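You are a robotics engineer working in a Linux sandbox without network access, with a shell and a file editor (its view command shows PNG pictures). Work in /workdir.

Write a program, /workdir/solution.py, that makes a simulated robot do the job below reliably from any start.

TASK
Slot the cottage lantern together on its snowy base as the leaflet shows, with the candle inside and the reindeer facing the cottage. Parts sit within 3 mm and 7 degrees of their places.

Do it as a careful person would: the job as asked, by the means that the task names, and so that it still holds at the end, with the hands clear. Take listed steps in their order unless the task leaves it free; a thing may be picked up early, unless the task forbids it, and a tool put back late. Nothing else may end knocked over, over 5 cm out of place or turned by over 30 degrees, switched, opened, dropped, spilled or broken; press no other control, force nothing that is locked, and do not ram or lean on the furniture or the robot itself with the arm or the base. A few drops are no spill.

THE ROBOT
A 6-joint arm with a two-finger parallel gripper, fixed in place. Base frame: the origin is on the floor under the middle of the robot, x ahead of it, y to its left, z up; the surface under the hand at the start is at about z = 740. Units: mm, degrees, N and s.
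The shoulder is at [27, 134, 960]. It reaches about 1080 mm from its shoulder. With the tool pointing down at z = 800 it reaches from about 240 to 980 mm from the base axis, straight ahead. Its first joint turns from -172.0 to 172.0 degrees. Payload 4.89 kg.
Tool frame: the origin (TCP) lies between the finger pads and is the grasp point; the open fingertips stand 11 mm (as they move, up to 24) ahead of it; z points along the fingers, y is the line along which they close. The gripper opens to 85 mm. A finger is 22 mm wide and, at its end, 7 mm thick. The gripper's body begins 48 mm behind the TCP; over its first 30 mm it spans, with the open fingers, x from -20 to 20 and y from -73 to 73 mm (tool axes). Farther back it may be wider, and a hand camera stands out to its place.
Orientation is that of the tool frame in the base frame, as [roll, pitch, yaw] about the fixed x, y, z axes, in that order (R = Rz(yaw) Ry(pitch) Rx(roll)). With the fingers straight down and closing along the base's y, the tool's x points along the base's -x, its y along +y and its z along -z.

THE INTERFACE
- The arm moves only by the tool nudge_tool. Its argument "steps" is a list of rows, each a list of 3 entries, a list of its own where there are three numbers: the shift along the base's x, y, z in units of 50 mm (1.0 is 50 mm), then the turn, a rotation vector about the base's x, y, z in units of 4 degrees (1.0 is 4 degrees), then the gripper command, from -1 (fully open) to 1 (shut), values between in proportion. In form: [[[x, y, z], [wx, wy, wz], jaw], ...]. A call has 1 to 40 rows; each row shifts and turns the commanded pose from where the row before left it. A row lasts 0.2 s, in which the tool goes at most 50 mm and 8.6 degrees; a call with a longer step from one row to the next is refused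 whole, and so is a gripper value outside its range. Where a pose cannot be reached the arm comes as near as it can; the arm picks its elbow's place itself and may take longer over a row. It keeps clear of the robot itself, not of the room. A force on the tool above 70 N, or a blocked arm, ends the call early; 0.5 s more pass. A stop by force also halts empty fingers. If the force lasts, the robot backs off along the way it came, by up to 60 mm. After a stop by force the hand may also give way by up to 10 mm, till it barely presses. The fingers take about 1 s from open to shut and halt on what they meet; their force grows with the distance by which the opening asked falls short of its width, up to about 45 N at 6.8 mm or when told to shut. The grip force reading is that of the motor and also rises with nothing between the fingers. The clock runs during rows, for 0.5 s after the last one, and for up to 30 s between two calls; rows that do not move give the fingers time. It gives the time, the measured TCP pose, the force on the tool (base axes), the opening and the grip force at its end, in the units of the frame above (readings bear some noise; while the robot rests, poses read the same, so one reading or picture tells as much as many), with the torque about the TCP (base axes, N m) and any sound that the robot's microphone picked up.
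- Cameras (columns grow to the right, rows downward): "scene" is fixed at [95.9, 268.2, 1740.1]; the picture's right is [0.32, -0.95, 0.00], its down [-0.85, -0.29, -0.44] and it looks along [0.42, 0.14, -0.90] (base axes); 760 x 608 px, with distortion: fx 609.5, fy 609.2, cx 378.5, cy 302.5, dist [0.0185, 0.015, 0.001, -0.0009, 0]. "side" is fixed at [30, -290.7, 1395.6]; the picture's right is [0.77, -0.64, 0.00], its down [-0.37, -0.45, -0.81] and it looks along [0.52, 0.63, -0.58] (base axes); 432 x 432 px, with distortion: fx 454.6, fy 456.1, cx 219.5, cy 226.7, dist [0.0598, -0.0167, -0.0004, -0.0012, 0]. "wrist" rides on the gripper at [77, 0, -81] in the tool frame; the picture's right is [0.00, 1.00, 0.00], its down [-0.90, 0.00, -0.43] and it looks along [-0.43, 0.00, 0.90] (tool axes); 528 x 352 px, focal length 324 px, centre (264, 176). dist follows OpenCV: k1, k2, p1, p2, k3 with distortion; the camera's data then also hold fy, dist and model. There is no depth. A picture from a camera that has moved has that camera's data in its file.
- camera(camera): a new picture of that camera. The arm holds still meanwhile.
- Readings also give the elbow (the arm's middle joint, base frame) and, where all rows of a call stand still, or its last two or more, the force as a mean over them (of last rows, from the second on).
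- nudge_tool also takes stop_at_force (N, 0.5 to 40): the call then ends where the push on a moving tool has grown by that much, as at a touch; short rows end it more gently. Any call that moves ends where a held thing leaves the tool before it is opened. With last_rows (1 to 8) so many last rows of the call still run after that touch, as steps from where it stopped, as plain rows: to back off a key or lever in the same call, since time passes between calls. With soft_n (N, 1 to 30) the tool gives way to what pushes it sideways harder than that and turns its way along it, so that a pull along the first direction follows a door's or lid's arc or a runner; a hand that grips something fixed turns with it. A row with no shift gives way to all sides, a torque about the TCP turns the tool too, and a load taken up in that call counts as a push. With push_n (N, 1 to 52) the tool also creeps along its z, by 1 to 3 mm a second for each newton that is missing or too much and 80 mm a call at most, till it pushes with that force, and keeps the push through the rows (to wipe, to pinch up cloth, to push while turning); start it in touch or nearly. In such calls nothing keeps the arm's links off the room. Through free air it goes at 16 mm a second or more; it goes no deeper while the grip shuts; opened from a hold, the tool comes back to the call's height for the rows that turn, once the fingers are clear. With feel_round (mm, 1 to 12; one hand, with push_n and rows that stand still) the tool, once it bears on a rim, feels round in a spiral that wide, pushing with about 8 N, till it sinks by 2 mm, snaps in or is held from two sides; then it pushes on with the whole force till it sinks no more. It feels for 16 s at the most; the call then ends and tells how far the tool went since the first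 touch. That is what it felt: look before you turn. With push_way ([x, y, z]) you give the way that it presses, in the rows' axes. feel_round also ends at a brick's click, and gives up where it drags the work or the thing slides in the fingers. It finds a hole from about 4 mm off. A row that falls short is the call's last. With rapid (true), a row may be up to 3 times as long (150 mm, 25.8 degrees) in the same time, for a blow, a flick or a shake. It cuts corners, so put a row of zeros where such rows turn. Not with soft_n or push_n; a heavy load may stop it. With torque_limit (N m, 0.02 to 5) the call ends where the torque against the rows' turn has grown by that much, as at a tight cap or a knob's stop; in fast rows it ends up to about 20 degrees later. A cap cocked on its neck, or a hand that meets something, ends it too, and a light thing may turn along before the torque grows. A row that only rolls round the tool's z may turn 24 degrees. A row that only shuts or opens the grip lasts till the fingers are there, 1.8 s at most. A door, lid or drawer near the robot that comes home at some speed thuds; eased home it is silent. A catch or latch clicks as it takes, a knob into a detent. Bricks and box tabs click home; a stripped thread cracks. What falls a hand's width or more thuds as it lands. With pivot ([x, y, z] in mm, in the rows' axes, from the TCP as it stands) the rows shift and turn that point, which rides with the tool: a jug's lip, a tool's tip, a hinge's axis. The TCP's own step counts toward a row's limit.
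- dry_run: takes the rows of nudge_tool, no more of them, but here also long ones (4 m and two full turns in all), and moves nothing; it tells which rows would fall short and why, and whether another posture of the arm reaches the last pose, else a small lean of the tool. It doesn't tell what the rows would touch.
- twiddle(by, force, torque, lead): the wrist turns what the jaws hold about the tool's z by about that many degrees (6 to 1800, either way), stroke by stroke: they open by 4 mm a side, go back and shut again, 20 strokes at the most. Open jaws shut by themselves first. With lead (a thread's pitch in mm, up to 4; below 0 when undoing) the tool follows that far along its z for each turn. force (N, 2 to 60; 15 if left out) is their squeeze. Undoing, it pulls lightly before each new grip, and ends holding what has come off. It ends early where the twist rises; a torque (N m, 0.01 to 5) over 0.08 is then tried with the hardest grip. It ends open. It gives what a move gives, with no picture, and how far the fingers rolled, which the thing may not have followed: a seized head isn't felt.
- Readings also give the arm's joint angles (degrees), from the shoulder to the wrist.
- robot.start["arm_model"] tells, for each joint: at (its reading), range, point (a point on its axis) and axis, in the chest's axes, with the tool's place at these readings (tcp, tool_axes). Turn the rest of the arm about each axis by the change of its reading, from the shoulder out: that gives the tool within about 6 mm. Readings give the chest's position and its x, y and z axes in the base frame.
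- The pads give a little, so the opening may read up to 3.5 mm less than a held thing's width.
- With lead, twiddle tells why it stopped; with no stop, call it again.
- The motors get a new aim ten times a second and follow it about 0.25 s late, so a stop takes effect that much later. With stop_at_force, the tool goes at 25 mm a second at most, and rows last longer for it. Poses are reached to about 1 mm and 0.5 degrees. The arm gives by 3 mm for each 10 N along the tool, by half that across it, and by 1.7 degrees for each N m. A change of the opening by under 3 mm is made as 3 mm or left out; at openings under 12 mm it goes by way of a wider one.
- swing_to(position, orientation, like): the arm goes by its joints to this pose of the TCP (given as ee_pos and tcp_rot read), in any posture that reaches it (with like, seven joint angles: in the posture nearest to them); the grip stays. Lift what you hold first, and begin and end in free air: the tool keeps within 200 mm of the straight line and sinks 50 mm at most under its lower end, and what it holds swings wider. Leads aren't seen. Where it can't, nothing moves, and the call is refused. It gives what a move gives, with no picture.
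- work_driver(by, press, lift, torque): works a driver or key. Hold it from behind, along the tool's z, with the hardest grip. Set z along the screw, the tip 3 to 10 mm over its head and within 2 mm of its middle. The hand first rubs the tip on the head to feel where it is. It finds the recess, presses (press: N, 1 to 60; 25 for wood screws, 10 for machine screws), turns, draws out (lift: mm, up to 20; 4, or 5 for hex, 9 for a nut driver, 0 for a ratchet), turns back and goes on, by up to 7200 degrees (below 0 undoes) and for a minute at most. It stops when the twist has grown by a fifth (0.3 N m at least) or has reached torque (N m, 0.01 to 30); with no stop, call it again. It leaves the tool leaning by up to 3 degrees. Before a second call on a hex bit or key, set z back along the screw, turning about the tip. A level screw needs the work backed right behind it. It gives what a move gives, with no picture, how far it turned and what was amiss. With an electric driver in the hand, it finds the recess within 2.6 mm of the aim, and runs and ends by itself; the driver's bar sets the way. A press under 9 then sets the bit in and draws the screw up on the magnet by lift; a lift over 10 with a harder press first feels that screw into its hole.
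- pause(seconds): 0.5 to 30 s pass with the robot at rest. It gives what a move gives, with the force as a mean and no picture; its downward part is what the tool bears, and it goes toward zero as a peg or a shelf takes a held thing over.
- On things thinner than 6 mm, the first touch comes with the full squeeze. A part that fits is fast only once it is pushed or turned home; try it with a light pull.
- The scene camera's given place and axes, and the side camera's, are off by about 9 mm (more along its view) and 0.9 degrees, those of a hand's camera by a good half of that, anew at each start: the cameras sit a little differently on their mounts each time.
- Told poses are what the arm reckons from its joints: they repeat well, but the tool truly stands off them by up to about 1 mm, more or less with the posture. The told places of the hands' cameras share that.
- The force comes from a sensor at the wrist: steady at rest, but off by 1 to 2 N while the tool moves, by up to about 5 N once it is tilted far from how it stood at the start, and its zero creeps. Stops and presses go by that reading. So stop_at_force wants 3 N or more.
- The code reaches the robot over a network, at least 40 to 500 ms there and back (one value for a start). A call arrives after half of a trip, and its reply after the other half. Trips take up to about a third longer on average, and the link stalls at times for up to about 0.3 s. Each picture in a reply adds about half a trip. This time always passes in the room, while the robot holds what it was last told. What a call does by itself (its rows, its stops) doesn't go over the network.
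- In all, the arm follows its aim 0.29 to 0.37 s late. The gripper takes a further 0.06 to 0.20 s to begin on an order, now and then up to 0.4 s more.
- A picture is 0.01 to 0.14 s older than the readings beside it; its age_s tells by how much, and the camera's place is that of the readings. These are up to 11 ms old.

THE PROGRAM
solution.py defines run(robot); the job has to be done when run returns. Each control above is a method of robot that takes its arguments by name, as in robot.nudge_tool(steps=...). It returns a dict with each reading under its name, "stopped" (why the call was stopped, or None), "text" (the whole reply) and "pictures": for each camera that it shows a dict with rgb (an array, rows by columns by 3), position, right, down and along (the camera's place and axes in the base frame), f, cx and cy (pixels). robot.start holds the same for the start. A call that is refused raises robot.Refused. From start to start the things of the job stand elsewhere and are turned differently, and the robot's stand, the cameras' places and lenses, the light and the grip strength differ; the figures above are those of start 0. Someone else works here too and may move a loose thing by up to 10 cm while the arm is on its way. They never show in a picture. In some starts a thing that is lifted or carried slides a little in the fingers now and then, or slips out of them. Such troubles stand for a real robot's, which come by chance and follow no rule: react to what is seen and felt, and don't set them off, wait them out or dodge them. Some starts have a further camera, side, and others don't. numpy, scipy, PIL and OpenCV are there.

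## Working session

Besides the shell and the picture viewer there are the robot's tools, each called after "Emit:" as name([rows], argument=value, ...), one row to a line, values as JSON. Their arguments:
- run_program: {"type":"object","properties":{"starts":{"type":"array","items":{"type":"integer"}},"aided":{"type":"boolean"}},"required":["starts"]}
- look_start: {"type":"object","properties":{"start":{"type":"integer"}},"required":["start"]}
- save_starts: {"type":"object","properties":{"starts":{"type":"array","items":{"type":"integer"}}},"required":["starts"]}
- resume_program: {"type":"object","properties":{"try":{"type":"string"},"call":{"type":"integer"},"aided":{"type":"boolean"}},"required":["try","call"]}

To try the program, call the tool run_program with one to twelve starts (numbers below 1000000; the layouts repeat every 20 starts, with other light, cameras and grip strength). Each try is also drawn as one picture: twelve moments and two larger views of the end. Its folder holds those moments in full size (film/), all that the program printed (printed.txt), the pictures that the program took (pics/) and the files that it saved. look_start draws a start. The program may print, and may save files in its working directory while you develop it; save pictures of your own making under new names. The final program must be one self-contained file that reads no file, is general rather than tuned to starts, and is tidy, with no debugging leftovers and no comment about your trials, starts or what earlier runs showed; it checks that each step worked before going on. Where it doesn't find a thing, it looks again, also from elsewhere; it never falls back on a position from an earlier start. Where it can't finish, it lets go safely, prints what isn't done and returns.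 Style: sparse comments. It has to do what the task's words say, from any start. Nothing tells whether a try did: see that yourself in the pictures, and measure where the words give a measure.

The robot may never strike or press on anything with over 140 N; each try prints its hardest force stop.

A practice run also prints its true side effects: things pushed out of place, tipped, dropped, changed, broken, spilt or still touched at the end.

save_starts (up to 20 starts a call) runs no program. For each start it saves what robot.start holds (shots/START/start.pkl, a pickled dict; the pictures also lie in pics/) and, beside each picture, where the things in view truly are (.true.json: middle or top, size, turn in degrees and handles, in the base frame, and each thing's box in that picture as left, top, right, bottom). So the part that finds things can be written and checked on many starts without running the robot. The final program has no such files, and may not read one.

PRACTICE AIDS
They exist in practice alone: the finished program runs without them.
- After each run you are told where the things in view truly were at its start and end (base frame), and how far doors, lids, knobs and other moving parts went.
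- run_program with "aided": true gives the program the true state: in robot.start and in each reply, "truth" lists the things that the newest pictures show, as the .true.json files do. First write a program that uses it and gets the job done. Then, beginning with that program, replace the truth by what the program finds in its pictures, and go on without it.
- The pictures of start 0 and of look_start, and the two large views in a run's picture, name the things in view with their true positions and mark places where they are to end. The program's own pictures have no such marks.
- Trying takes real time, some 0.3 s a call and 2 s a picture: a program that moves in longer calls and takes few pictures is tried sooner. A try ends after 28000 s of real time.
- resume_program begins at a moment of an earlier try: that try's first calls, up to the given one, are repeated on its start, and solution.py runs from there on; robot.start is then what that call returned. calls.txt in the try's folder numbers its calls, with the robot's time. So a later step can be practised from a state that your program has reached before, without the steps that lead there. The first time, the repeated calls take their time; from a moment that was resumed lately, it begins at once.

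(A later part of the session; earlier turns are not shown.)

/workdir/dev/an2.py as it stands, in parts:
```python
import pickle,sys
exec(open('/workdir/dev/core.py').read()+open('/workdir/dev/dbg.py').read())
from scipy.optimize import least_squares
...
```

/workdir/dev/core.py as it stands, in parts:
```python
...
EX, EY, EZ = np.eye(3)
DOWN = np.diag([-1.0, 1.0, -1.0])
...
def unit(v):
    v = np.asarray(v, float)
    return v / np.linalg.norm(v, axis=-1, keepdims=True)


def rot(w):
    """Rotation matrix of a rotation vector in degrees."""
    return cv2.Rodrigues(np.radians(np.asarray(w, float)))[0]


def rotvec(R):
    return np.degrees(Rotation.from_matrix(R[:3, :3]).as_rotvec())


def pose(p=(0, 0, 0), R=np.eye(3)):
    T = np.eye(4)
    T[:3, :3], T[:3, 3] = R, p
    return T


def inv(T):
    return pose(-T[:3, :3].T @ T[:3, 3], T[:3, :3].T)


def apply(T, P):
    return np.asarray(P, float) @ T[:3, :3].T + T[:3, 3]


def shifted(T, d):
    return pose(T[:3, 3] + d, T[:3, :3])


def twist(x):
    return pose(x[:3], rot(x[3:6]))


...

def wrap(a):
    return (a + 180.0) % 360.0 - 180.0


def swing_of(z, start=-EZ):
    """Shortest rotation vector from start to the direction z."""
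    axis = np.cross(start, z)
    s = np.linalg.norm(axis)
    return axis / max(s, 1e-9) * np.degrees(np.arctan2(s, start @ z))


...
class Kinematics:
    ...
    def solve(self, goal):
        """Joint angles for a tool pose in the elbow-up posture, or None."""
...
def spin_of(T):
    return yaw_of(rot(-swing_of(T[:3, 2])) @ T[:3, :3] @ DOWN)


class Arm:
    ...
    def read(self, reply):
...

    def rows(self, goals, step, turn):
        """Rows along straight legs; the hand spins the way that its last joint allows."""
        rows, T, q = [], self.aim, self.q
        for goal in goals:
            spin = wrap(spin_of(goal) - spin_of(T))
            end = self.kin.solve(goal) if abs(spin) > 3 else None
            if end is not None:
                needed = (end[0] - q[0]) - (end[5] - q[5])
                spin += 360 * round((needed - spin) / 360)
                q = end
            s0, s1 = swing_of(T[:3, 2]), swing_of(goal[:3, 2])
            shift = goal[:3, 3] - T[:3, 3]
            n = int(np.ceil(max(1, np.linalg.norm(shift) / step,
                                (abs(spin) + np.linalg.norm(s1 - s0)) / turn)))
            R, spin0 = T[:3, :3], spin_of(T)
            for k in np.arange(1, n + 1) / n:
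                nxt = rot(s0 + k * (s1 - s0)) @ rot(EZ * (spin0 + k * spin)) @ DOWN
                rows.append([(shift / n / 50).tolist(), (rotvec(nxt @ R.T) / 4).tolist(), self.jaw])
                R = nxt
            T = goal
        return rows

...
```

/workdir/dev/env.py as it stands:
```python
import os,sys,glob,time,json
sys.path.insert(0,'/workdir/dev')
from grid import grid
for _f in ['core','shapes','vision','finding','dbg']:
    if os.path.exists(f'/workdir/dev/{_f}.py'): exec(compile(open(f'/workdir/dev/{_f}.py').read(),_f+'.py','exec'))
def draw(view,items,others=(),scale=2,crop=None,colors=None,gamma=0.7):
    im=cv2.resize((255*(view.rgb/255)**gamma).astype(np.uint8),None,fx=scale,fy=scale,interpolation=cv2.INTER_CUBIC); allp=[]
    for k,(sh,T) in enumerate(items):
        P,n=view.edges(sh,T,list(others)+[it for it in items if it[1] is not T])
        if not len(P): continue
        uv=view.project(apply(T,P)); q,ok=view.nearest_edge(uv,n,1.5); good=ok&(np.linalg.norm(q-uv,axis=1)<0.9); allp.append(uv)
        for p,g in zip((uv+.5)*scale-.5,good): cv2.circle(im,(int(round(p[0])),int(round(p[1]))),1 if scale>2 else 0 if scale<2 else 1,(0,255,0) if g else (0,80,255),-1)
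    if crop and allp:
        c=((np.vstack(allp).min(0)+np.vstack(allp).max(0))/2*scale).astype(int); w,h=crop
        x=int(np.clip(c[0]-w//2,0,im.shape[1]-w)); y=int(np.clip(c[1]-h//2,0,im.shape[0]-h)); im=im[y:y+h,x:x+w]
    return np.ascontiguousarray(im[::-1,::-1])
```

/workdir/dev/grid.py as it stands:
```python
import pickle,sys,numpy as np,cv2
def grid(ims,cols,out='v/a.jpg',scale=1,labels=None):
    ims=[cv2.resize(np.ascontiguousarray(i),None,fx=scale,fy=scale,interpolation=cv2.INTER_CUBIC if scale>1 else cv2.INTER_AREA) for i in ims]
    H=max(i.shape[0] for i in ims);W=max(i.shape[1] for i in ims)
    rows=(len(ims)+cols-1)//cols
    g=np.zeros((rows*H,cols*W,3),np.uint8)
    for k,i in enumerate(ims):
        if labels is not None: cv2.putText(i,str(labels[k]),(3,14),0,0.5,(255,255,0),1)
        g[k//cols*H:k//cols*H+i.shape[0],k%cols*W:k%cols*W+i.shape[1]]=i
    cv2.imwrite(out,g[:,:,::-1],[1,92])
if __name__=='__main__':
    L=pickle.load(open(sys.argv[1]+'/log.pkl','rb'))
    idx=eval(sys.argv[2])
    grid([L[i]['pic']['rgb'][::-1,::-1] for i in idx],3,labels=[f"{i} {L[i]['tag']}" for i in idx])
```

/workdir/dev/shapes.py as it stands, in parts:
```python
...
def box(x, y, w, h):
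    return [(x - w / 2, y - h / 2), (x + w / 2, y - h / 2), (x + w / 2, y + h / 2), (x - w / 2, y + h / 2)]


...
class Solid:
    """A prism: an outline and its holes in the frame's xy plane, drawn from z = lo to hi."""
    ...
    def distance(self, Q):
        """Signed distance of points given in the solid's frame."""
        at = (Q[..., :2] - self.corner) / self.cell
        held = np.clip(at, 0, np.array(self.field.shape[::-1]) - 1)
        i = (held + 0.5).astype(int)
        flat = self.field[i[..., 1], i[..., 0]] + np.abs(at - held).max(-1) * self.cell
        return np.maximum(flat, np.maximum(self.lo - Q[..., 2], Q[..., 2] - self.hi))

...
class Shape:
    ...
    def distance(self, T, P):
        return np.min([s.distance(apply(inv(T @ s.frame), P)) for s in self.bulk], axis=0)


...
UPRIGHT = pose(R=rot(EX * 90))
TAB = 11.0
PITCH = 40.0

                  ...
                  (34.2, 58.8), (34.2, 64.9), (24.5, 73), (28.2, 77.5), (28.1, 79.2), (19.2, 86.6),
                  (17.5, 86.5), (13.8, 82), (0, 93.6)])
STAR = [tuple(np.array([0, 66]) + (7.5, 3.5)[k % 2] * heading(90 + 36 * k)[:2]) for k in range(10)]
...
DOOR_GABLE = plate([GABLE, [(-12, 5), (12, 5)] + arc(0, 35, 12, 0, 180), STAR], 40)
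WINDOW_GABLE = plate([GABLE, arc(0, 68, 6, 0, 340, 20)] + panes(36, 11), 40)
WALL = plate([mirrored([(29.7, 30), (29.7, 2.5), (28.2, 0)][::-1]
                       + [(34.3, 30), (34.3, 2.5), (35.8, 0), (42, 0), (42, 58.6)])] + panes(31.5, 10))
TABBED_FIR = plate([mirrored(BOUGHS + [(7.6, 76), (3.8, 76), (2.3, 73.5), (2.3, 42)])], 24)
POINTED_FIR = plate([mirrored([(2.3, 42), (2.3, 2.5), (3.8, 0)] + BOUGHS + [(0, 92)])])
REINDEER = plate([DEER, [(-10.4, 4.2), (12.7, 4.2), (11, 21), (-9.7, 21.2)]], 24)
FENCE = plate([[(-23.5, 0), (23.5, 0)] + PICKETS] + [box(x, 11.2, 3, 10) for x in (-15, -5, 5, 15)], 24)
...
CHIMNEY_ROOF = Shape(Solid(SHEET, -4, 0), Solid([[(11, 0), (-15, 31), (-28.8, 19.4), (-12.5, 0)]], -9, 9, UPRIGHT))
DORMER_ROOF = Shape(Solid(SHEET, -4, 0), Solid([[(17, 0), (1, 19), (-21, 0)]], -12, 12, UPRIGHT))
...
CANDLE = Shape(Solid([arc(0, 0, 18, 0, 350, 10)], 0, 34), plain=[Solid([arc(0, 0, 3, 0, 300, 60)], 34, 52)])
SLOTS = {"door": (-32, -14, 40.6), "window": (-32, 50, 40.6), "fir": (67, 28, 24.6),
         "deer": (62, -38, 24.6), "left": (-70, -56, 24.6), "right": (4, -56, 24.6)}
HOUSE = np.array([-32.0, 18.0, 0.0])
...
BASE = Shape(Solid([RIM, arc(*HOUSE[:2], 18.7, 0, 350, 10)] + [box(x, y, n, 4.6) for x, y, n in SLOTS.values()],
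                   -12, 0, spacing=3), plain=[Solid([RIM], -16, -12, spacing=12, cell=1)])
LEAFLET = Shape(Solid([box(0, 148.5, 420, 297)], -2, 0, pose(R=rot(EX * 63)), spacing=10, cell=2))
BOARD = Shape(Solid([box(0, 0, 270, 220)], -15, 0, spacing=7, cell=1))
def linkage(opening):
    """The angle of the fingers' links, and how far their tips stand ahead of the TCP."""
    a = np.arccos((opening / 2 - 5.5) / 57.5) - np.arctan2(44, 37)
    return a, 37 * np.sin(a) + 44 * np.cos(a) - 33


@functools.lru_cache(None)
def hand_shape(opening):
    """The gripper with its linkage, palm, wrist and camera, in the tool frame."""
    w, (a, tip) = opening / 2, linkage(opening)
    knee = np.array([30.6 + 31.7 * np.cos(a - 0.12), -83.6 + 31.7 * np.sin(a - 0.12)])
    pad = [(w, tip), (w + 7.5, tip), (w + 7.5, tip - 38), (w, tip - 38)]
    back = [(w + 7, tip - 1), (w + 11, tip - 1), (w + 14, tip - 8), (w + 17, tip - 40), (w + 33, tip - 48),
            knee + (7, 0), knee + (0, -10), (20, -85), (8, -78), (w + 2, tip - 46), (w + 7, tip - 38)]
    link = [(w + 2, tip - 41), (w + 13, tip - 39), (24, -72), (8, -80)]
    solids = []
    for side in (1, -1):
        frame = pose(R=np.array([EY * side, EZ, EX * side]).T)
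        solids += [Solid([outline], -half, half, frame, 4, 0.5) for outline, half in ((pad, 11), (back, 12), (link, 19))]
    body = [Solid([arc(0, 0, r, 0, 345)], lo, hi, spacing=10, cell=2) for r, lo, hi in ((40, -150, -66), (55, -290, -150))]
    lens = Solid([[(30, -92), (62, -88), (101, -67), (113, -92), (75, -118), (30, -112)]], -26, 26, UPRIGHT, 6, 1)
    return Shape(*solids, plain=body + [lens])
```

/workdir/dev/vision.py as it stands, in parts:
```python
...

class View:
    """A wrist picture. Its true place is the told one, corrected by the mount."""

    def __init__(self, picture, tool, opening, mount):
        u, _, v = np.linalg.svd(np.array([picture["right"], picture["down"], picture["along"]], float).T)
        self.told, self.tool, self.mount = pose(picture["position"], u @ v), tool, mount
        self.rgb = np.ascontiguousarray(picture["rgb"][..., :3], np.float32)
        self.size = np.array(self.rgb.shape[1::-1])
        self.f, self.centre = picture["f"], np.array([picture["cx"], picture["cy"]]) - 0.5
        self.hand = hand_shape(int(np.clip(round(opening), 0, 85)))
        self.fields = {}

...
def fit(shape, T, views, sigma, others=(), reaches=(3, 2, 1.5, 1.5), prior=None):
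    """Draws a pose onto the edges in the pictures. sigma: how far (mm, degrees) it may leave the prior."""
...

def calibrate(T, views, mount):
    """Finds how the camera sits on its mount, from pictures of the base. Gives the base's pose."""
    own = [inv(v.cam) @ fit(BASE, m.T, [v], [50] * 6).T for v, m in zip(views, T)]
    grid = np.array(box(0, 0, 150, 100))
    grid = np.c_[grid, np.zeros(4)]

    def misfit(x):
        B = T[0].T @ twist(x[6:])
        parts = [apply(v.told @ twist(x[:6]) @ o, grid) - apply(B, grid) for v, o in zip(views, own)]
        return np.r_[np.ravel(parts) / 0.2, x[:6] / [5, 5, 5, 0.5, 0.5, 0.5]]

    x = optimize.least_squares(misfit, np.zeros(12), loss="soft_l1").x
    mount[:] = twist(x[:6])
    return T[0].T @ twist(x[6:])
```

View /workdir/v/a.jpg

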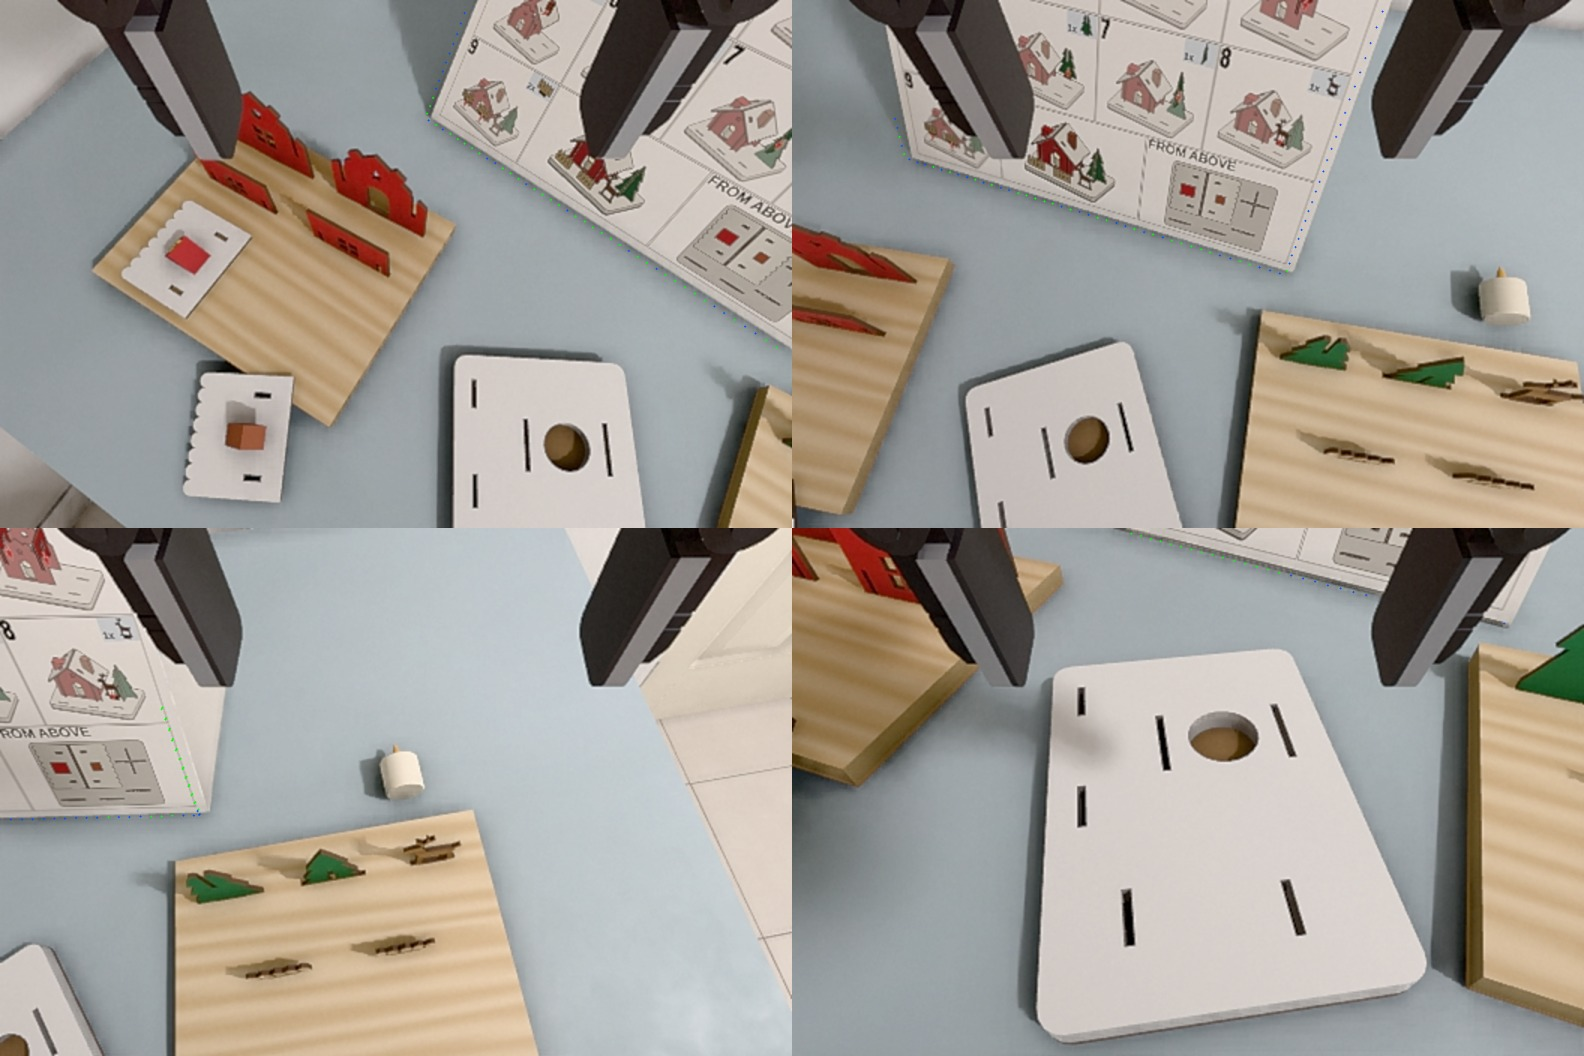

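```bash
cd /workdir && python3 - <<'EOF'
s=open('dev/core.py').read()
i=s.index('    def rows(self, goals, step, turn):')
s=s[:i]+'''    def path(self, start, goals, step, turn):
        """Poses along straight legs; the hand spins the way that its last joint allows."""
        poses, q = [start], self.q
        for goal in goals:
            T = poses[-1]
            spin = wrap(spin_of(goal) - spin_of(T))
            end = self.kin.solve(goal) if abs(spin) > 3 else None
            if end is not None:
                needed = (end[0] - q[0]) - (end[5] - q[5])
                spin += 360 * round((needed - spin) / 360)
                q = end
            s0, s1 = swing_of(T[:3, 2]), swing_of(goal[:3, 2])
            shift = goal[:3, 3] - T[:3, 3]
            n = int(np.ceil(max(1, np.linalg.norm(shift) / step, (abs(spin) + np.linalg.norm(s1 - s0)) / turn)))
            poses += [pose(T[:3, 3] + k * shift, rot(s0 + k * (s1 - s0)) @ rot(EZ * (spin_of(T) + k * spin)) @ DOWN)
                      for k in np.arange(1, n + 1) / n]
        return poses

    def move(self, *goals, step=40.0, turn=8.0, rest=0, **options):
        """Goes through the goals; False if something stopped the arm."""
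        poses = self.path(self.aim, goals, step, turn) + [goals[-1]] * rest
        rows = [[((b - a)[:3, 3] / 50).tolist(), (rotvec(b @ inv(a)) / 4).tolist(), self.jaw]
                for a, b in zip(poses, poses[1:])]
        for i in range(0, len(rows), 40):
            self.read(self.robot.nudge_tool(steps=rows[i:i + 40], **options))
            if self.stopped:
                self.aim = self.T.copy()
                return False
        self.aim = goals[-1].copy()
        return True

    def reach(self, goal, **options):
        """A move in free air that also takes out the drift between the aim and the hand."""
        for _ in range(3):
            if not self.move(goal, rest=1, **options):
                return False
            shift, turn = self.T[:3, 3] - goal[:3, 3], rotvec(self.T @ inv(goal))
            if np.abs(shift).max() < 0.8 and np.abs(turn).max() < 0.45:
                return True
            self.aim = self.T.copy()
        return np.abs(shift).max() < 2.5

    def grip(self, opening):
        self.jaw = float(np.clip(1 - opening / 42.5, -1, 1))
        self.read(self.robot.nudge_tool(steps=[[[0, 0, 0], [0, 0, 0], self.jaw]]))
        return self.width
'''
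open('dev/core.py','w').write(s)
s=open('dev/vision.py').read()
i=s.index('def calibrate(')
s=s[:i]+'''def calibrate(matches, views, mount):
    """Finds how the camera sits on its mount, from pictures of the base. Gives the base's pose."""
    own = [inv(v.cam) @ fit(BASE, m.T, [v], [50] * 6).T for v, m in zip(views, matches)]
    corners = np.c_[box(0, 0, 150, 100), np.zeros(4)]

    def misfit(x):
        base = apply(matches[0].T @ twist(x[6:]), corners)
        seen = [apply(v.told @ twist(x[:6]) @ o, corners) - base for v, o in zip(views, own)]
        return np.r_[np.ravel(seen) / 0.2, x[:6] / [5, 5, 5, 0.5, 0.5, 0.5]]

    x = optimize.least_squares(misfit, np.zeros(12), loss="soft_l1").x
    mount[:] = twist(x[:6])
    return matches[0].T @ twist(x[6:])
'''
s=s.replace('''    def __init__(self, picture, tool, opening, mount):
        u, _, v = np.linalg.svd(np.array([picture["right"], picture["down"], picture["along"]], float).T)
        self.told, self.tool, self.mount = pose(picture["position"], u @ v), tool, mount
''','''    def __init__(self, picture, tool, opening, mount):
        self.told, self.tool, self.mount = place_of(picture), tool, mount
''')
s=s.replace('''class View:''','''def place_of(picture):
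    u, _, v = np.linalg.svd(np.array([picture["right"], picture["down"], picture["along"]], float).T)
    return pose(picture["position"], u @ v)


class View:''')
open('dev/vision.py','w').write(s)
EOF
cat > dev/parts.py <<'EOF'


# ---------------------------------------------------------------- the kit

class Thing:
    def __init__(self, name, shape):
        self.name, self.shape, self.T = name, shape, None

    @property
    def centre(self):
        return apply(self.T, self.shape.middle)


class Part(Thing):
    """place: where it belongs on the base. depth: its way in. turns: those about z that leave it alike."""

    def __init__(self, name, shape, place, depth, turns=(0, 180), handle=None, rack=None):
        super().__init__(name, shape)
        self.place, self.depth, self.rack = place, depth, rack
        self.turns = [pose(R=rot(EZ * a)) for a in turns]
        self.handle = handle or shape.solids[0]
        self.width = self.handle.hi - self.handle.lo
        self.is_plate = handle is None
        self.placed = False


def on_base(x, y, yaw=0):
    return pose((x, y, 0), rot(EZ * yaw))


def on_gables(yaw):
    R = rot(EZ * yaw) @ rot(EY * PITCH)
    return pose(HOUSE + RIDGE * EZ + R @ (41, 0, 4), R)


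def kit(walls, garden):
    """The parts in the leaflet's order, with their places on the two boards."""
    slot = {name: on_base(x, y) for name, (x, y, _) in SLOTS.items()}
    return [
        Part("candle", CANDLE, pose(HOUSE - 12 * EZ), 12, range(0, 360, 15), Solid([box(0, 17, 14, 32)], -18, 18, UPRIGHT)),
        Part("door gable", DOOR_GABLE, slot["door"], TAB, rack=(walls, (65, 82, 0))),
        Part("window gable", WINDOW_GABLE, slot["window"], TAB, rack=(walls, (-65, 82, 0))),
        Part("left wall", WALL, on_base(HOUSE[0] - 38, HOUSE[1], 90), 30, rack=(walls, (65, 30, -12))),
        Part("right wall", WALL, on_base(HOUSE[0] + 38, HOUSE[1], 90), 30, rack=(walls, (-65, 30, -12))),
        Part("dormer roof", DORMER_ROOF, on_gables(180), 7, (0,), DORMER_ROOF.solids[1]),
        Part("chimney roof", CHIMNEY_ROOF, on_gables(0), 7, (0,), CHIMNEY_ROOF.solids[1]),
        Part("tabbed fir half", TABBED_FIR, slot["fir"], TAB, rack=(garden, (-88, 70, 0))),
        Part("pointed fir half", POINTED_FIR, slot["fir"] @ on_base(0, 0, 90), 42, rack=(garden, (0, 70, -12))),
        Part("reindeer", REINDEER, slot["deer"], TAB, (0,), rack=(garden, (87.5, 70, 0))),
        Part("left fence", FENCE, slot["left"], TAB, rack=(garden, (-50, 0, 0))),
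        Part("right fence", FENCE, slot["right"], TAB, rack=(garden, (50, 0, 0)))]


def grips(part):
    """Tool poses in the part's frame, closing along its y, each with a cost; the best come first."""
    handle, tip = part.handle, linkage(part.width)[1]
    pad = np.array([(u, 0, tip - v) for u in np.arange(-10, 11, 2.5) for v in np.arange(3, 38, 2.5)])
    leans = range(-45, 46, 15) if part.is_plate else range(-70, 71, 5)
    step = 4 if part.is_plate else 3
    found = []
    for lean in leans:
        R = rot(EY * lean) @ DOWN
        for x in step * np.arange(handle.low[0] // step, handle.high[0] // step + 2):
            for z in np.arange(handle.low[1], handle.high[1], step / 2):
                G = pose(np.array([x, 0, z]) - tip * R[:, 2], R)
                touch = apply(G, pad)
                touch = touch[handle.distance(apply(inv(handle.frame), touch)) < 0]
                depth = tip - apply(inv(G), part.shape.points)[:, 2].min()
                if len(touch) >= 10 and (depth < 62 or not part.is_plate):
                    cost = 300 / min(len(touch), 70) + 0.05 * abs(depth - 36) * part.is_plate
                    cost += 0.15 * abs(touch[:, 0].mean()) * part.is_plate
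                    found += [(cost, G), (cost, G @ pose(R=rot(EZ * 180)))]
    return sorted(found, key=lambda g: g[0])
EOF
sed -i 's/^PITCH = 40.0/PITCH = 40.0\nRIDGE = 93.6/; s/(13.8, 82), (0, 93.6)\])/(13.8, 82), (0, RIDGE)])/' dev/shapes.py
cat > dev/scene.py <<'EOF'


# ---------------------------------------------------------------- the table top

def tilt_of(T):
    return np.degrees(np.arccos(np.clip(abs(T[2, 2]), 0, 1)))


class Scene:
    """What stands where, and which poses of the hand are free."""

    def __init__(self, kin):
        self.kin, self.table = kin, 740.0
        self.base, self.leaflet = Thing("base", BASE), Thing("leaflet", LEAFLET)
        self.boards = [Thing("wall board", BOARD), Thing("garden board", BOARD)]
        self.parts = kit(*self.boards)
        self.things = [self.base, self.leaflet] + self.boards + self.parts

    def around(self, thing, reach=260):
        """The things that may hide this one."""
        return [(t.shape, t.T) for t in self.things if t is not thing and t.T is not None
                and np.linalg.norm(t.centre - thing.centre) < reach]

    def shift_base(self, T):
        for part in self.parts:
            if part.placed:
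                part.T = T @ inv(self.base.T) @ part.T
        self.base.T = T

    def room(self, shape, T, skip=None):
        """The gap between a shape and everything else, up to 30 mm."""
        P = apply(T, shape.points)
        gap = min(30.0, P[:, 2].min() - self.table)
        for thing in self.things:
            if thing is skip or thing.T is None:
                continue
            near = P[np.linalg.norm(P - thing.centre, axis=1) < thing.shape.radius + 30]
            if len(near):
                own = thing.shape.distance(thing.T, near).min()
                if own < 25:
                    own = min(own, shape.distance(T, apply(thing.T, thing.shape.points)).min())
                gap = min(gap, own - (15 if thing is self.leaflet else 0))
        return gap

    def strain(self, tool, part, ways):
        """How awkward it is to take or leave a part at this pose of the tool."""
        if tool[2, 2] > -0.3:
            return np.inf
        gap = self.room(hand_shape(part.width), tool, part)
        for way in ways:
            if gap > 0.5:
                gap = min(gap, self.room(hand_shape(part.width + 12), shifted(tool, way), part))
        ease = min(self.kin.ease(shifted(tool, h * EZ)) for h in (0, 70)) if gap > 0.5 else -1
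        if ease < 0:
            return np.inf
        return 0.5 * max(0, 6 - gap) ** 2 + 0.3 * max(0, 12 - ease) + (tilt_of(tool) / 20) ** 2

    def plan(self, part, places):
        """The best grip from the part's pose to one of the places, as (pose, grip, place), or None."""
        ways = [h * EZ for h in (0, 12, 30)]
        starts = [part.T @ S for S in part.turns]
        if part.shape is CANDLE and tilt_of(part.T) > 45:
            starts = sorted(starts, key=lambda T: abs(T[2, 1]))[:2]
        best, bound = None, np.inf
        for cost, G in grips(part):
            if cost >= bound:
                break
            if not part.is_plate and part.shape.distance(inv(G), hand_shape(part.width + 2).points).min() < 0.5:
                continue
            start, a = self.easiest(starts, G, part, ways, bound - cost)
            if start is not None:
                place, b = self.easiest(places, G, part, ways, bound - cost - a)
                if place is not None:
                    best, bound = (start, G, place), cost + a + b + -0.3
        return best

    def easiest(self, poses, G, part, ways, bound):
        best = None
        for T in poses:
            if (tilt_of(T @ G) / 20) ** 2 < bound:
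                strain = self.strain(T @ G, part, ways)
                if strain < bound:
                    best, bound = T, strain - 0.1
        return best, bound + 0.1
EOF
cat > dev/truthful.py <<'EOF'
def from_truth(scene, truth):
    by={}
    for t in truth: by.setdefault(t['name'],[]).append(t)
    def flat(t,z,dy=0): return pose([*t['centre'][:2],z],rot(EZ*t['yaw']))
    z=scene.table
    if scene.base.T is None: scene.base.T=flat(by['snowy base'][0],z+16)
    scene.leaflet.T=flat(by['cottage lantern leaflet'][0],z)@pose([0,-96,0])
    for b in scene.boards: b.T=flat(by[b.name][0],z+15)
    for p in scene.parts:
        if p.placed: continue
        if p.rack: p.T=p.rack[0].T@pose(p.rack[1])
        elif p.name=='candle':
            t=by['battery candle'][0]
            if t['tilt']<45: p.T=pose([*t['centre'][:2],t['foot_top_z'][0]+z-740])
            else:
                R=rot(EZ*t['yaw'])@rot(EX*-90); p.T=pose(np.array([*t['centre'][:2],z+18])-26*R[:,2],R)
        else:
            t=by[p.name][0]; h=t['size'][2]
            p.T=pose([*t['centre'][:2],t['centre'][2]-h/2+4+z-740],rot(EZ*(t['yaw']+(180 if 'dormer' in p.name else 0))))
EOF
sed -i "s/for _f in \['core','shapes','vision','finding','dbg'\]/for _f in ['core','shapes','vision','parts','scene','finding','job','dbg','truthful']/" dev/env.py
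cat > dev/t4.py <<'EOF'
exec(open('/workdir/dev/env.py').read())
kin=Kinematics(pickle.load(open('shots/1/start.pkl','rb')))
for s in sys.argv[1:]:
    TR=pickle.load(open(f'runs/008_start{s}/truth.pkl','rb'))
    sc=Scene(kin); from_truth(sc,TR.values())
    for p in sc.parts:
        t=time.time(); pl=sc.plan(p,[sc.base.T@p.place@S for S in p.turns])
        if pl is None: print(s,p.name,'NONE',round(time.time()-t,1))
        else:
            T,G,P=pl; tip=apply(G,[0,0,linkage(p.width)[1]])
            print(s,f'{p.name:17}','tip',tip[[0,2]],'lean',round(np.degrees(np.arctan2(-G[0,2],-G[2,2]))),'tilts',round(tilt_of(T@G)),round(tilt_of(P@G)),'gaps',[round(sc.room(hand_shape(p.width+12),X@G,p),1) for X in (T,P)],'ease',[round(kin.ease(X@G)) for X in (T,P)],round(time.time()-t,1))
        p.T=sc.base.T@p.place; p.placed=True
EOF
python3 dev/t4.py 21 23
```

```text
Still running in the background as job /tmp/bash_jobs.1000/997b69e55798 (pid 1936).
```

```bash
cat /tmp/bash_jobs.1000/997b69e55798/stdout; kill -- -1936; cd /workdir; cat > dev/t5.py <<'EOF'
exec(open('/workdir/dev/env.py').read())
kin=Kinematics(pickle.load(open('shots/1/start.pkl','rb')))
TR=pickle.load(open(f'runs/008_start23/truth.pkl','rb'))
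sc=Scene(kin); from_truth(sc,TR.values())
for p in sc.parts:
    t=time.time(); g=grips(p); t1=time.time(); sc.room(hand_shape(p.width),p.T@g[0][1],p); t2=time.time(); sc.room(hand_shape(p.width),p.T@g[0][1],p); print(p.name,len(g),round(t1-t,2),round(time.time()-t2,4),np.array([x[0] for x in g[::max(1,len(g)//8)]]))
EOF
timeout 100 python3 dev/t5.py
```

```text
candle 6192 0.32 0.0008 [ 4.35  5.88  6.98  8.33 10.34 13.04 16.67 23.08]
door gable 8166 0.69 0.0009 [ 4.31  6.    7.04  8.04  9.17 10.82 13.87 19.79 38.03]
window gable 8166 0.62 0.0009 [ 4.31  6.1   7.09  8.02  9.16 10.82 13.87 19.79 38.03]
left wall 6902 0.57 0.0031 [ 4.42  6.5   7.57  8.5   9.35 10.52 13.21 19.13 36.93]
right wall 6902 0.37 0.004 [ 4.42  6.5   7.57  8.5   9.35 10.52 13.21 19.13 36.93]
dormer roof 4490 0.4 0.0025 [ 5.26  7.5   9.09 10.71 13.04 15.79 20.   25.   30.  ]
chimney roof 9740 0.67 0.0008 [ 4.29  4.76  5.88  7.14  9.09 11.54 15.   21.43 30.  ]
tabbed fir half 4628 0.3 0.0011 [ 4.29  5.46  6.08  6.7   7.76 10.03 13.54 19.52 34.01]
pointed fir half 4050 0.38 0.0009 [ 4.29  5.18  5.8   6.51  7.78  9.84 13.39 19.86 34.35]
reindeer 3390 0.24 0.0015 [ 4.86  6.66  7.8   9.11 10.9  13.97 18.09 24.6  33.99]
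left fence 1976 0.12 0.0027 [ 4.39  6.08  7.28  8.86 10.76 13.54 17.32 23.94]
right fence 1976 0.12 0.0049 [ 4.39  6.08  7.28  8.86 10.76 13.54 17.32 23.94]
```

```bash
cd /workdir && python3 - <<'EOF'
s=open('dev/parts.py').read()
i=s.index('def grips(part):')
s=s[:i]+'''@functools.lru_cache(None)
def grips(shape, handle):
    """Tool poses in the part's frame, closing along its y: a list for each way of leaning, by rising cost."""
    width = handle.hi - handle.lo
    thin, tip = width < 6, linkage(width)[1]
    pad = np.array([(u, 0, tip - v) for u in np.arange(-10, 11, 2.5) for v in np.arange(3, 38, 2.5)])
    fingers = hand_shape(width + 2).points
    fingers = fingers[fingers[:, 2] > -30]
    step, lists = 4 if thin else 3, []
    for lean in range(-45, 46, 15) if thin else range(-70, 71, 5):
        R, found = rot(EY * lean) @ DOWN, []
        for x in step * np.arange(handle.low[0] // step - 1, handle.high[0] // step + 3):
            for z in np.arange(handle.low[1], handle.high[1], 0.75 * step):
                G = pose(np.array([x, 0, z]) - tip * R[:, 2], R)
                touch = apply(G, pad)
                touch = touch[handle.distance(apply(inv(handle.frame), touch)) < 0]
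                if len(touch) < 12:
                    continue
                cost = 300 / min(len(touch), 70) + 0.15 * abs(((touch.mean(0) - G[:3, 3]) @ R)[0])
                if thin:
                    depth = tip - apply(inv(G), shape.points)[:, 2].min()
                    cost += 0.05 * abs(depth - 36) + 0.15 * abs(touch[:, 0].mean()) + 99 * (depth > 62)
                if cost < 25 and (thin or shape.distance(inv(G), fingers).min() > 0.5):
                    found.append((cost, G))
        found.sort(key=lambda g: g[0])
        if found:
            lists += [found, [(cost, G @ pose(R=rot(EZ * 180))) for cost, G in found]]
    return lists
'''
open('dev/parts.py','w').write(s)
s=open('dev/scene.py').read()
i=s.index('    def strain(')
s=s[:i]+'''    def strain(self, tool):
        """How awkward a pose of the tool is for the arm."""
        ease = min(self.kin.ease(shifted(tool, h * EZ)) for h in (0, 70)) if tool[2, 2] < -0.3 else -1
        return np.inf if ease < 0 else 0.3 * max(0, 12 - ease) + (tilt_of(tool) / 20) ** 2

    def squeeze(self, tool, part):
        """How tight it is for the hand to come down on a part at this pose, or to leave it."""
        gap = np.inf
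        for extra, h in ((OPEN, 0), (0, 0), (OPEN, 12), (OPEN, 30)):
            gap = min(gap, self.room(hand_shape(part.width + extra), shifted(tool, h * EZ), part))
            if gap < 0.5:
                return np.inf
        return 0.4 * max(0, 6 - gap) ** 2

    def plan(self, part, places):
        """The best way from the part's pose to one of the places, as (pose, grip, place), or None."""
        options = []
        for spots in grips(part.shape, part.handle):
            cost, G = spots[0]
            ends = [[T for T in poses if (T @ G)[2, 2] < -0.3] for poses in (part.alike(), places)]
            if all(ends):
                options.append((cost + sum(min((tilt_of(T @ G) / 20) ** 2 for T in e) for e in ends), spots, ends))
        best, bound = None, np.inf
        for least, spots, ends in sorted(options, key=lambda o: o[0]):
            if least >= bound:
                break
            ends = [sorted(((self.strain(T @ spots[0][1]), T) for T in e), key=lambda s: s[0]) for e in ends]
            for cost, G in spots:
                total, chosen = cost + ends[0][0][0] + ends[1][0][0], []
                if total >= bound:
                    break
                for end in ends:
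                    extra, T = self.roomiest(end, G, part, bound - total)
                    if T is None:
                        break
                    total += extra
                    chosen.append(T)
                else:
                    best, bound = (chosen[0], G, chosen[1]), total - 0.3
        return best

    def roomiest(self, ranked, G, part, bound):
        best = None
        for strain, T in ranked:
            extra = strain - ranked[0][0]
            if extra >= bound:
                break
            extra += self.squeeze(T @ G, part)
            if extra < bound:
                best, bound = T, extra
        return bound, best
'''
s=s.replace('''def tilt_of(T):
    return np.degrees(np.arccos(np.clip(abs(T[2, 2]), 0, 1)))


''','''OPEN = 12


''')
open('dev/scene.py','w').write(s)
s=open('dev/core.py').read()
s=s.replace('''def wrap(a):''','''def tilt_of(T):
    return np.degrees(np.arccos(min(abs(T[2, 2]), 1)))


def wrap(a):''')
open('dev/core.py','w').write(s)
s=open('dev/parts.py').read()
s=s.replace('''        self.placed = False

''','''        self.placed = False

    def alike(self):
        """The poses that look like its own; for a lying candle, those with a level y."""
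        if self.shape is not CANDLE or tilt_of(self.T) < 45:
            return [self.T @ S for S in self.turns]
        z = self.T[:3, 2]
        return [pose(self.T[:3, 3], np.array([np.cross(y, z), y, z]).T) for y in unit(np.cross([EZ, -EZ], z))]

''')
open('dev/parts.py','w').write(s)
EOF
timeout 300 python3 dev/t4.py 21 23
```

```text
21 candle            tip [ 6.  23.5] lean -50 tilts 40 50 gaps [np.float64(6.2), np.float64(4.0)] ease [7, 29] 52.5
21 door gable        tip [ 0. 57.] lean 0 tilts 0 0 gaps [np.float64(27.4), np.float64(16.9)] ease [55, 46] 0.7
21 window gable      tip [ 0. 57.] lean 0 tilts 0 0 gaps [np.float64(27.4), np.float64(16.9)] ease [32, 16] 0.6
21 left wall         tip [ 0. 30.] lean 0 tilts 0 0 gaps [np.float64(17.9), np.float64(7.9)] ease [54, 52] 0.5
21 right wall        tip [ 0. 30.] lean 0 tilts 0 0 gaps [np.float64(15.4), np.float64(7.9)] ease [45, 39] 0.2
21 dormer roof       tip [9.  4.5] lean -20 tilts 20 20 gaps [np.float64(5.2), np.float64(5.7)] ease [48, 59] 1.5
21 chimney roof      tip [-12.   9.] lean -15 tilts 15 25 gaps [np.float64(10.0), np.float64(5.2)] ease [45, 18] 2.4
21 tabbed fir half   tip [ 0. 39.] lean 0 tilts 0 0 gaps [30.0, np.float64(16.3)] ease [56, 19] 0.3
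21 pointed fir half  tip [-16.  39.] lean 0 tilts 0 0 gaps [np.float64(26.9), np.float64(2.0)] ease [56, 31] 18.9
21 reindeer          tip [-4. 21.] lean 0 tilts 0 0 gaps [np.float64(20.9), np.float64(10.4)] ease [55, 30] 0.4
21 left fence        tip [-12.  12.] lean -30 tilts 30 30 gaps [np.float64(6.5), np.float64(1.1)] ease [35, 60] 17.6
21 right fence NONE 16.7
23 candle            tip [-3. 19.] lean -5 tilts 5 5 gaps [np.float64(19.7), np.float64(7.0)] ease [26, 60] 75.7
23 door gable        tip [ 0. 57.] lean 0 tilts 0 0 gaps [np.float64(27.4), np.float64(16.9)] ease [44, 57] 0.0
23 window gable      tip [ 0. 57.] lean 0 tilts 0 0 gaps [np.float64(27.4), np.float64(16.9)] ease [18, 65] 0.0
23 left wall         tip [ 0. 30.] lean 0 tilts 0 0 gaps [np.float64(17.9), np.float64(7.9)] ease [56, 61] 0.1
23 right wall        tip [ 0. 30.] lean 0 tilts 0 0 gaps [np.float64(14.4), np.float64(7.9)] ease [35, 63] 0.2
23 dormer roof       tip [9.  4.5] lean -20 tilts 20 20 gaps [np.float64(5.2), np.float64(5.7)] ease [58, 45] 0.6
23 chimney roof      tip [-12.   9.] lean -15 tilts 15 25 gaps [np.float64(19.3), np.float64(5.2)] ease [43, 44] 0.5
23 tabbed fir half   tip [ 0. 39.] lean 0 tilts 0 0 gaps [30.0, np.float64(16.3)] ease [65, 65] 0.0
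23 pointed fir half  tip [-16.  39.] lean 0 tilts 0 0 gaps [np.float64(26.9), np.float64(2.0)] ease [65, 65] 15.3
23 reindeer          tip [-4. 21.] lean 0 tilts 0 0 gaps [np.float64(20.9), np.float64(10.4)] ease [65, 56] 0.1
23 left fence        tip [-12.  12.] lean -30 tilts 30 30 gaps [np.float64(6.5), np.float64(1.1)] ease [39, 35] 15.9
23 right fence NONE 16.9
```

```bash
cd /workdir && cat > dev/parts.py <<'EOF'


# ---------------------------------------------------------------- the kit

class Thing:
    def __init__(self, name, shape):
        self.name, self.shape, self.T = name, shape, None

    @property
    def centre(self):
        return apply(self.T, self.shape.middle)


class Grip:
    def __init__(self, G, width, cost):
        self.G, self.width, self.cost = G, width, cost


def grips(width, spots, leans=(0, 15, -15, 30, -30, 45, -45), turn=0):
    """Grips that close along the part's y (turn 90: its x), with a spot (x, z) 12 mm behind the fingertips."""
    found = []
    for rank, (x, z) in enumerate(spots):
        for lean in leans:
            R = rot(EY * lean) @ DOWN
            G = pose(R=rot(EZ * turn)) @ pose((x, 0, z) - (linkage(width)[1] - 12) * R[:, 2], R)
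            found += [Grip(G @ pose(R=rot(EZ * flip)), width, 0.5 * rank) for flip in (0, 180)]
    return found


class Part(Thing):
    """place: where it belongs on the base. depth: its way in. turns: those about z that leave it alike."""

    def __init__(self, name, shape, place, depth, holds, turns=(0, 180), rack=None):
        super().__init__(name, shape)
        self.place, self.depth, self.holds, self.rack = place, depth, holds, rack
        self.turns = [pose(R=rot(EZ * a)) for a in turns]
        self.placed = False

    def alike(self):
        """The poses that look like its own; for a lying candle, those with a level y."""
        if self.shape is not CANDLE or tilt_of(self.T) < 45:
            return [self.T @ S for S in self.turns]
        z = self.T[:3, 2]
        return [pose(self.T[:3, 3], np.array([np.cross(y, z), y, z]).T) for y in unit(np.cross([EZ, -EZ], z))]


def on_base(x, y, yaw=0):
    return pose((x, y, 0), rot(EZ * yaw))


def on_gables(yaw):
    R = rot(EZ * yaw) @ rot(EY * PITCH)
    return pose(HOUSE + RIDGE * EZ + R @ (41, 0, 4), R)


def kit(walls, garden):
    """The parts in the leaflet's order, with their places on the two boards."""
    slot = {name: on_base(x, y) for name, (x, y, _) in SLOTS.items()}
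    left, right = (on_base(HOUSE[0] + x, HOUSE[1], 90) for x in (-38, 38))
    gable, wall = grips(4, [(0, 66)]), grips(4, [(0, 40)])
    fence = grips(47, [(0, 18), (0, 21)], (15, -15, 30, -30), 90)
    roof_leans = (-20, -10, -30, 0, -40)
    return [
        Part("candle", CANDLE, pose(HOUSE - 12 * EZ), 12,
             grips(36, [(0, 28), (2, 31), (3, 34)], (0, 15, 30, 45, 50, 55, 60)), range(0, 360, 30)),
        Part("door gable", DOOR_GABLE, slot["door"], TAB, gable, rack=(walls, (65, 82, 0))),
        Part("window gable", WINDOW_GABLE, slot["window"], TAB, gable, rack=(walls, (-65, 82, 0))),
        Part("left wall", WALL, left, 30, wall, rack=(walls, (65, 30, -12))),
        Part("right wall", WALL, right, 30, wall, rack=(walls, (-65, 30, -12))),
        Part("dormer roof", DORMER_ROOF, on_gables(180), 7, grips(24, [(1, 14), (1, 16), (1, 18)], roof_leans), (0,)),
        Part("chimney roof", CHIMNEY_ROOF, on_gables(0), 7, grips(18, [(-12, 18), (-15, 22)], roof_leans), (0,)),
        Part("tabbed fir half", TABBED_FIR, slot["fir"], TAB, grips(4, [(0, 46)]), rack=(garden, (-88, 70, 0))),
        Part("pointed fir half", POINTED_FIR, slot["fir"] @ on_base(0, 0, 90), 42,
             grips(4, [(18, 54), (21, 48)], (0, 15, 30, 45)), rack=(garden, (0, 70, -12))),
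        Part("reindeer", REINDEER, slot["deer"], TAB, grips(4, [(-3, 32)]), (0,), (garden, (87.5, 70, 0))),
        Part("left fence", FENCE, slot["left"], TAB, fence, rack=(garden, (-50, 0, 0))),
        Part("right fence", FENCE, slot["right"], TAB, fence, rack=(garden, (50, 0, 0)))]
EOF
python3 - <<'EOF'
s=open('/workdir/dev/scene.py').read()
i=s.index('    def strain(')
s=s[:i]+'''    def strain(self, T, grip, part):
        """How awkward it is for the arm and the hand to come down on a part at this pose, or to leave it."""
        tool, gap = T @ grip.G, np.inf
        for extra, h in ((OPEN, 0), (0, 0), (OPEN, 12), (OPEN, 30)):
            gap = min(gap, self.room(hand_shape(grip.width + extra), shifted(tool, h * EZ), part))
            if gap < 0.5:
                return np.inf
        ease = min(self.kin.ease(shifted(tool, h * EZ)) for h in (0, 70))
        return np.inf if ease < 0 else 0.4 * max(0, 6 - gap) ** 2 + 0.3 * max(0, 12 - ease)

    def easiest(self, poses, grip, part, bound):
        best = None
        for T in poses:
            cost = lean_cost(T @ grip.G)
            if cost < bound:
                cost += self.strain(T, grip, part)
                if cost < bound:
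                    best, bound = T, cost - 0.1
        return best, bound + 0.1

    def plan(self, part, places):
        """The best way from the part's pose to one of the places, as (pose, grip, place), or None."""
        starts, best, bound = part.alike(), None, 60.0
        least = [[min(lean_cost(T @ g.G) for T in poses) for poses in (starts, places)] for g in part.holds]
        for grip, (a, b) in sorted(zip(part.holds, least), key=lambda o: o[0].cost + sum(o[1])):
            if grip.cost + a + b < bound and part.shape.distance(inv(grip.G), hand_shape(grip.width + 2).points).min() > 0.3:
                start, a = self.easiest(starts, grip, part, bound - grip.cost - b)
                if start is not None:
                    place, b = self.easiest(places, grip, part, bound - grip.cost - a)
                    if place is not None:
                        best, bound = (start, grip, place), grip.cost + a + b - 0.2
        return best
'''
s=s.replace('''class Scene:''','''def lean_cost(tool):
    return (tilt_of(tool) / 20) ** 2 if tool[2, 2] < -0.3 else np.inf


class Scene:''')
open('/workdir/dev/scene.py','w').write(s)
EOF
cat > dev/t4.py <<'EOF'
exec(open('/workdir/dev/env.py').read())
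kin=Kinematics(pickle.load(open('shots/1/start.pkl','rb')))
for s in sys.argv[1:]:
    TR=pickle.load(open(f'runs/008_start{s}/truth.pkl','rb'))
    sc=Scene(kin); from_truth(sc,TR.values())
    for p in sc.parts:
        t=time.time(); pl=sc.plan(p,[sc.base.T@p.place@S for S in p.turns])
        if pl is None: print(s,p.name,'NONE',round(time.time()-t,1))
        else:
            T,g,P=pl; G=g.G; tip=apply(G,[0,0,linkage(g.width)[1]])
            print(s,f'{p.name:17}','tip',tip.round(),'tilts',round(tilt_of(T@G)),round(tilt_of(P@G)),'gaps',np.array([round(sc.room(hand_shape(g.width+12),X@G,p),1) for X in (T,P)]),'ease',[round(kin.ease(X@G)) for X in (T,P)],round(time.time()-t,1))
        p.T=sc.base.T@p.place; p.placed=True
EOF
timeout 300 python3 dev/t4.py 21 23; timeout 300 python3 dev/t4.py 22 24 27 29 30 32 | grep -E "NONE|candle|fence|pointed"
```

```text
21 candle            tip [-7.  0. 28.] tilts 30 60 gaps [6.6 5.5] ease [8, 33] 1.5
21 door gable        tip [ 0.  0. 54.] tilts 0 0 gaps [27.1 14. ] ease [55, 46] 0.1
21 window gable      tip [ 0.  0. 54.] tilts 0 0 gaps [27.1 13.9] ease [33, 16] 0.0
21 left wall         tip [ 0.  0. 28.] tilts 0 0 gaps [15.9  5.9] ease [54, 52] 0.0
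21 right wall        tip [ 0.  0. 28.] tilts 0 0 gaps [15.   5.9] ease [45, 39] 0.0
21 dormer roof       tip [7. 0. 8.] tilts 30 10 gaps [6.5 4.8] ease [39, 62] 0.4
21 chimney roof      tip [-11.   0.  11.] tilts 20 20 gaps [10.   5.8] ease [44, 18] 0.2
21 tabbed fir half   tip [ 0.  0. 34.] tilts 0 0 gaps [30.  16.9] ease [56, 19] 0.0
21 pointed fir half  tip [18.  0. 42.] tilts 0 0 gaps [29.9  4. ] ease [57, 31] 0.2
21 reindeer          tip [-3.  0. 20.] tilts 0 0 gaps [19.9 10.2] ease [54, 30] 0.1
21 left fence        tip [-0. -3.  9.] tilts 15 15 gaps [8.8 7.5] ease [55, 50] 0.3
21 right fence       tip [-0. -3.  9.] tilts 15 15 gaps [8.8 2.5] ease [57, 39] 0.6
23 candle            tip [ 2.  0. 19.] tilts 0 0 gaps [20.7  8.5] ease [31, 62] 0.3
23 door gable        tip [ 0.  0. 54.] tilts 0 0 gaps [27.1 14. ] ease [44, 57] 0.0
23 window gable      tip [ 0.  0. 54.] tilts 0 0 gaps [27.1 13.9] ease [18, 65] 0.0
23 left wall         tip [ 0.  0. 28.] tilts 0 0 gaps [15.9  5.9] ease [56, 61] 0.0
23 right wall        tip [ 0.  0. 28.] tilts 0 0 gaps [12.4  5.9] ease [35, 63] 0.0
23 dormer roof       tip [7. 0. 8.] tilts 30 10 gaps [6.5 4.8] ease [59, 55] 0.2
23 chimney roof      tip [-11.   0.  11.] tilts 20 20 gaps [20.1  5.8] ease [40, 48] 0.1
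23 tabbed fir half   tip [ 0.  0. 34.] tilts 0 0 gaps [30.  16.9] ease [65, 65] 0.0
23 pointed fir half  tip [18.  0. 42.] tilts 0 0 gaps [29.9  4. ] ease [65, 65] 0.2
23 reindeer          tip [-3.  0. 20.] tilts 0 0 gaps [19.9 10.2] ease [65, 56] 0.0
23 left fence        tip [-0. -3.  9.] tilts 15 15 gaps [8.8 7.5] ease [61, 13] 0.2
23 right fence       tip [-0. -3.  9.] tilts 15 15 gaps [8.8 2.5] ease [59, 20] 0.6
22 candle            tip [-6.  0. 26.] tilts 40 50 gaps [6.  6.8] ease [33, 25] 0.9
22 pointed fir half  tip [18.  0. 42.] tilts 0 0 gaps [29.9  4. ] ease [48, 65] 0.2
22 left fence        tip [-0. -3.  9.] tilts 15 15 gaps [8.8 7.5] ease [49, 30] 0.3
22 right fence       tip [-0. -3.  9.] tilts 15 15 gaps [8.8 2.5] ease [47, 40] 0.6
24 candle            tip [ 2.  0. 19.] tilts 0 0 gaps [20.7  8.5] ease [7, 43] 1.2
24 pointed fir half  tip [18.  0. 42.] tilts 0 0 gaps [29.9  4. ] ease [44, 53] 0.2
24 left fence        tip [-0. -3.  9.] tilts 15 15 gaps [8.8 7.5] ease [46, 19] 0.2
24 right fence       tip [-0. -3.  9.] tilts 15 15 gaps [8.8 2.5] ease [42, 22] 0.7
27 candle            tip [-7.  0. 28.] tilts 30 60 gaps [4.  6.9] ease [51, 22] 0.4
27 pointed fir half  tip [18.  0. 42.] tilts 0 0 gaps [29.9  4. ] ease [65, 40] 0.2
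27 left fence        tip [-0. -3.  9.] tilts 15 15 gaps [8.8 7.5] ease [61, 53] 0.2
27 right fence       tip [-0. -3.  9.] tilts 15 15 gaps [8.8 2.5] ease [59, 53] 0.7
29 candle            tip [ 2.  0. 19.] tilts 0 0 gaps [20.7  8.5] ease [29, 47] 0.3
29 pointed fir half  tip [18.  0. 42.] tilts 0 0 gaps [29.9  4. ] ease [51, 45] 0.2
29 left fence        tip [-0. -3.  9.] tilts 15 15 gaps [8.8 7.5] ease [53, 21] 0.2
29 right fence       tip [-0. -3.  9.] tilts 15 15 gaps [8.8 2.5] ease [50, 12] 0.7
30 candle            tip [ 2.  0. 19.] tilts 0 0 gaps [20.   8.5] ease [54, 39] 0.3
30 pointed fir half  tip [18.  0. 42.] tilts 0 0 gaps [29.9  4. ] ease [45, 55] 0.2
30 left fence        tip [-0. -3.  9.] tilts 15 15 gaps [8.8 7.5] ease [45, 42] 0.2
30 right fence       tip [-0. -3.  9.] tilts 15 15 gaps [8.8 2.5] ease [45, 53] 0.7
32 candle            tip [ 2.  0. 19.] tilts 0 0 gaps [20.7  8.5] ease [19, 37] 0.3
32 pointed fir half  tip [18.  0. 42.] tilts 0 0 gaps [29.9  4. ] ease [42, 55] 0.2
32 left fence        tip [-0. -3.  9.] tilts 15 15 gaps [8.8 7.5] ease [44, 29] 0.2
32 right fence       tip [-0. -3.  9.] tilts 15 15 gaps [8.8 2.5] ease [41, 41] 0.7
```

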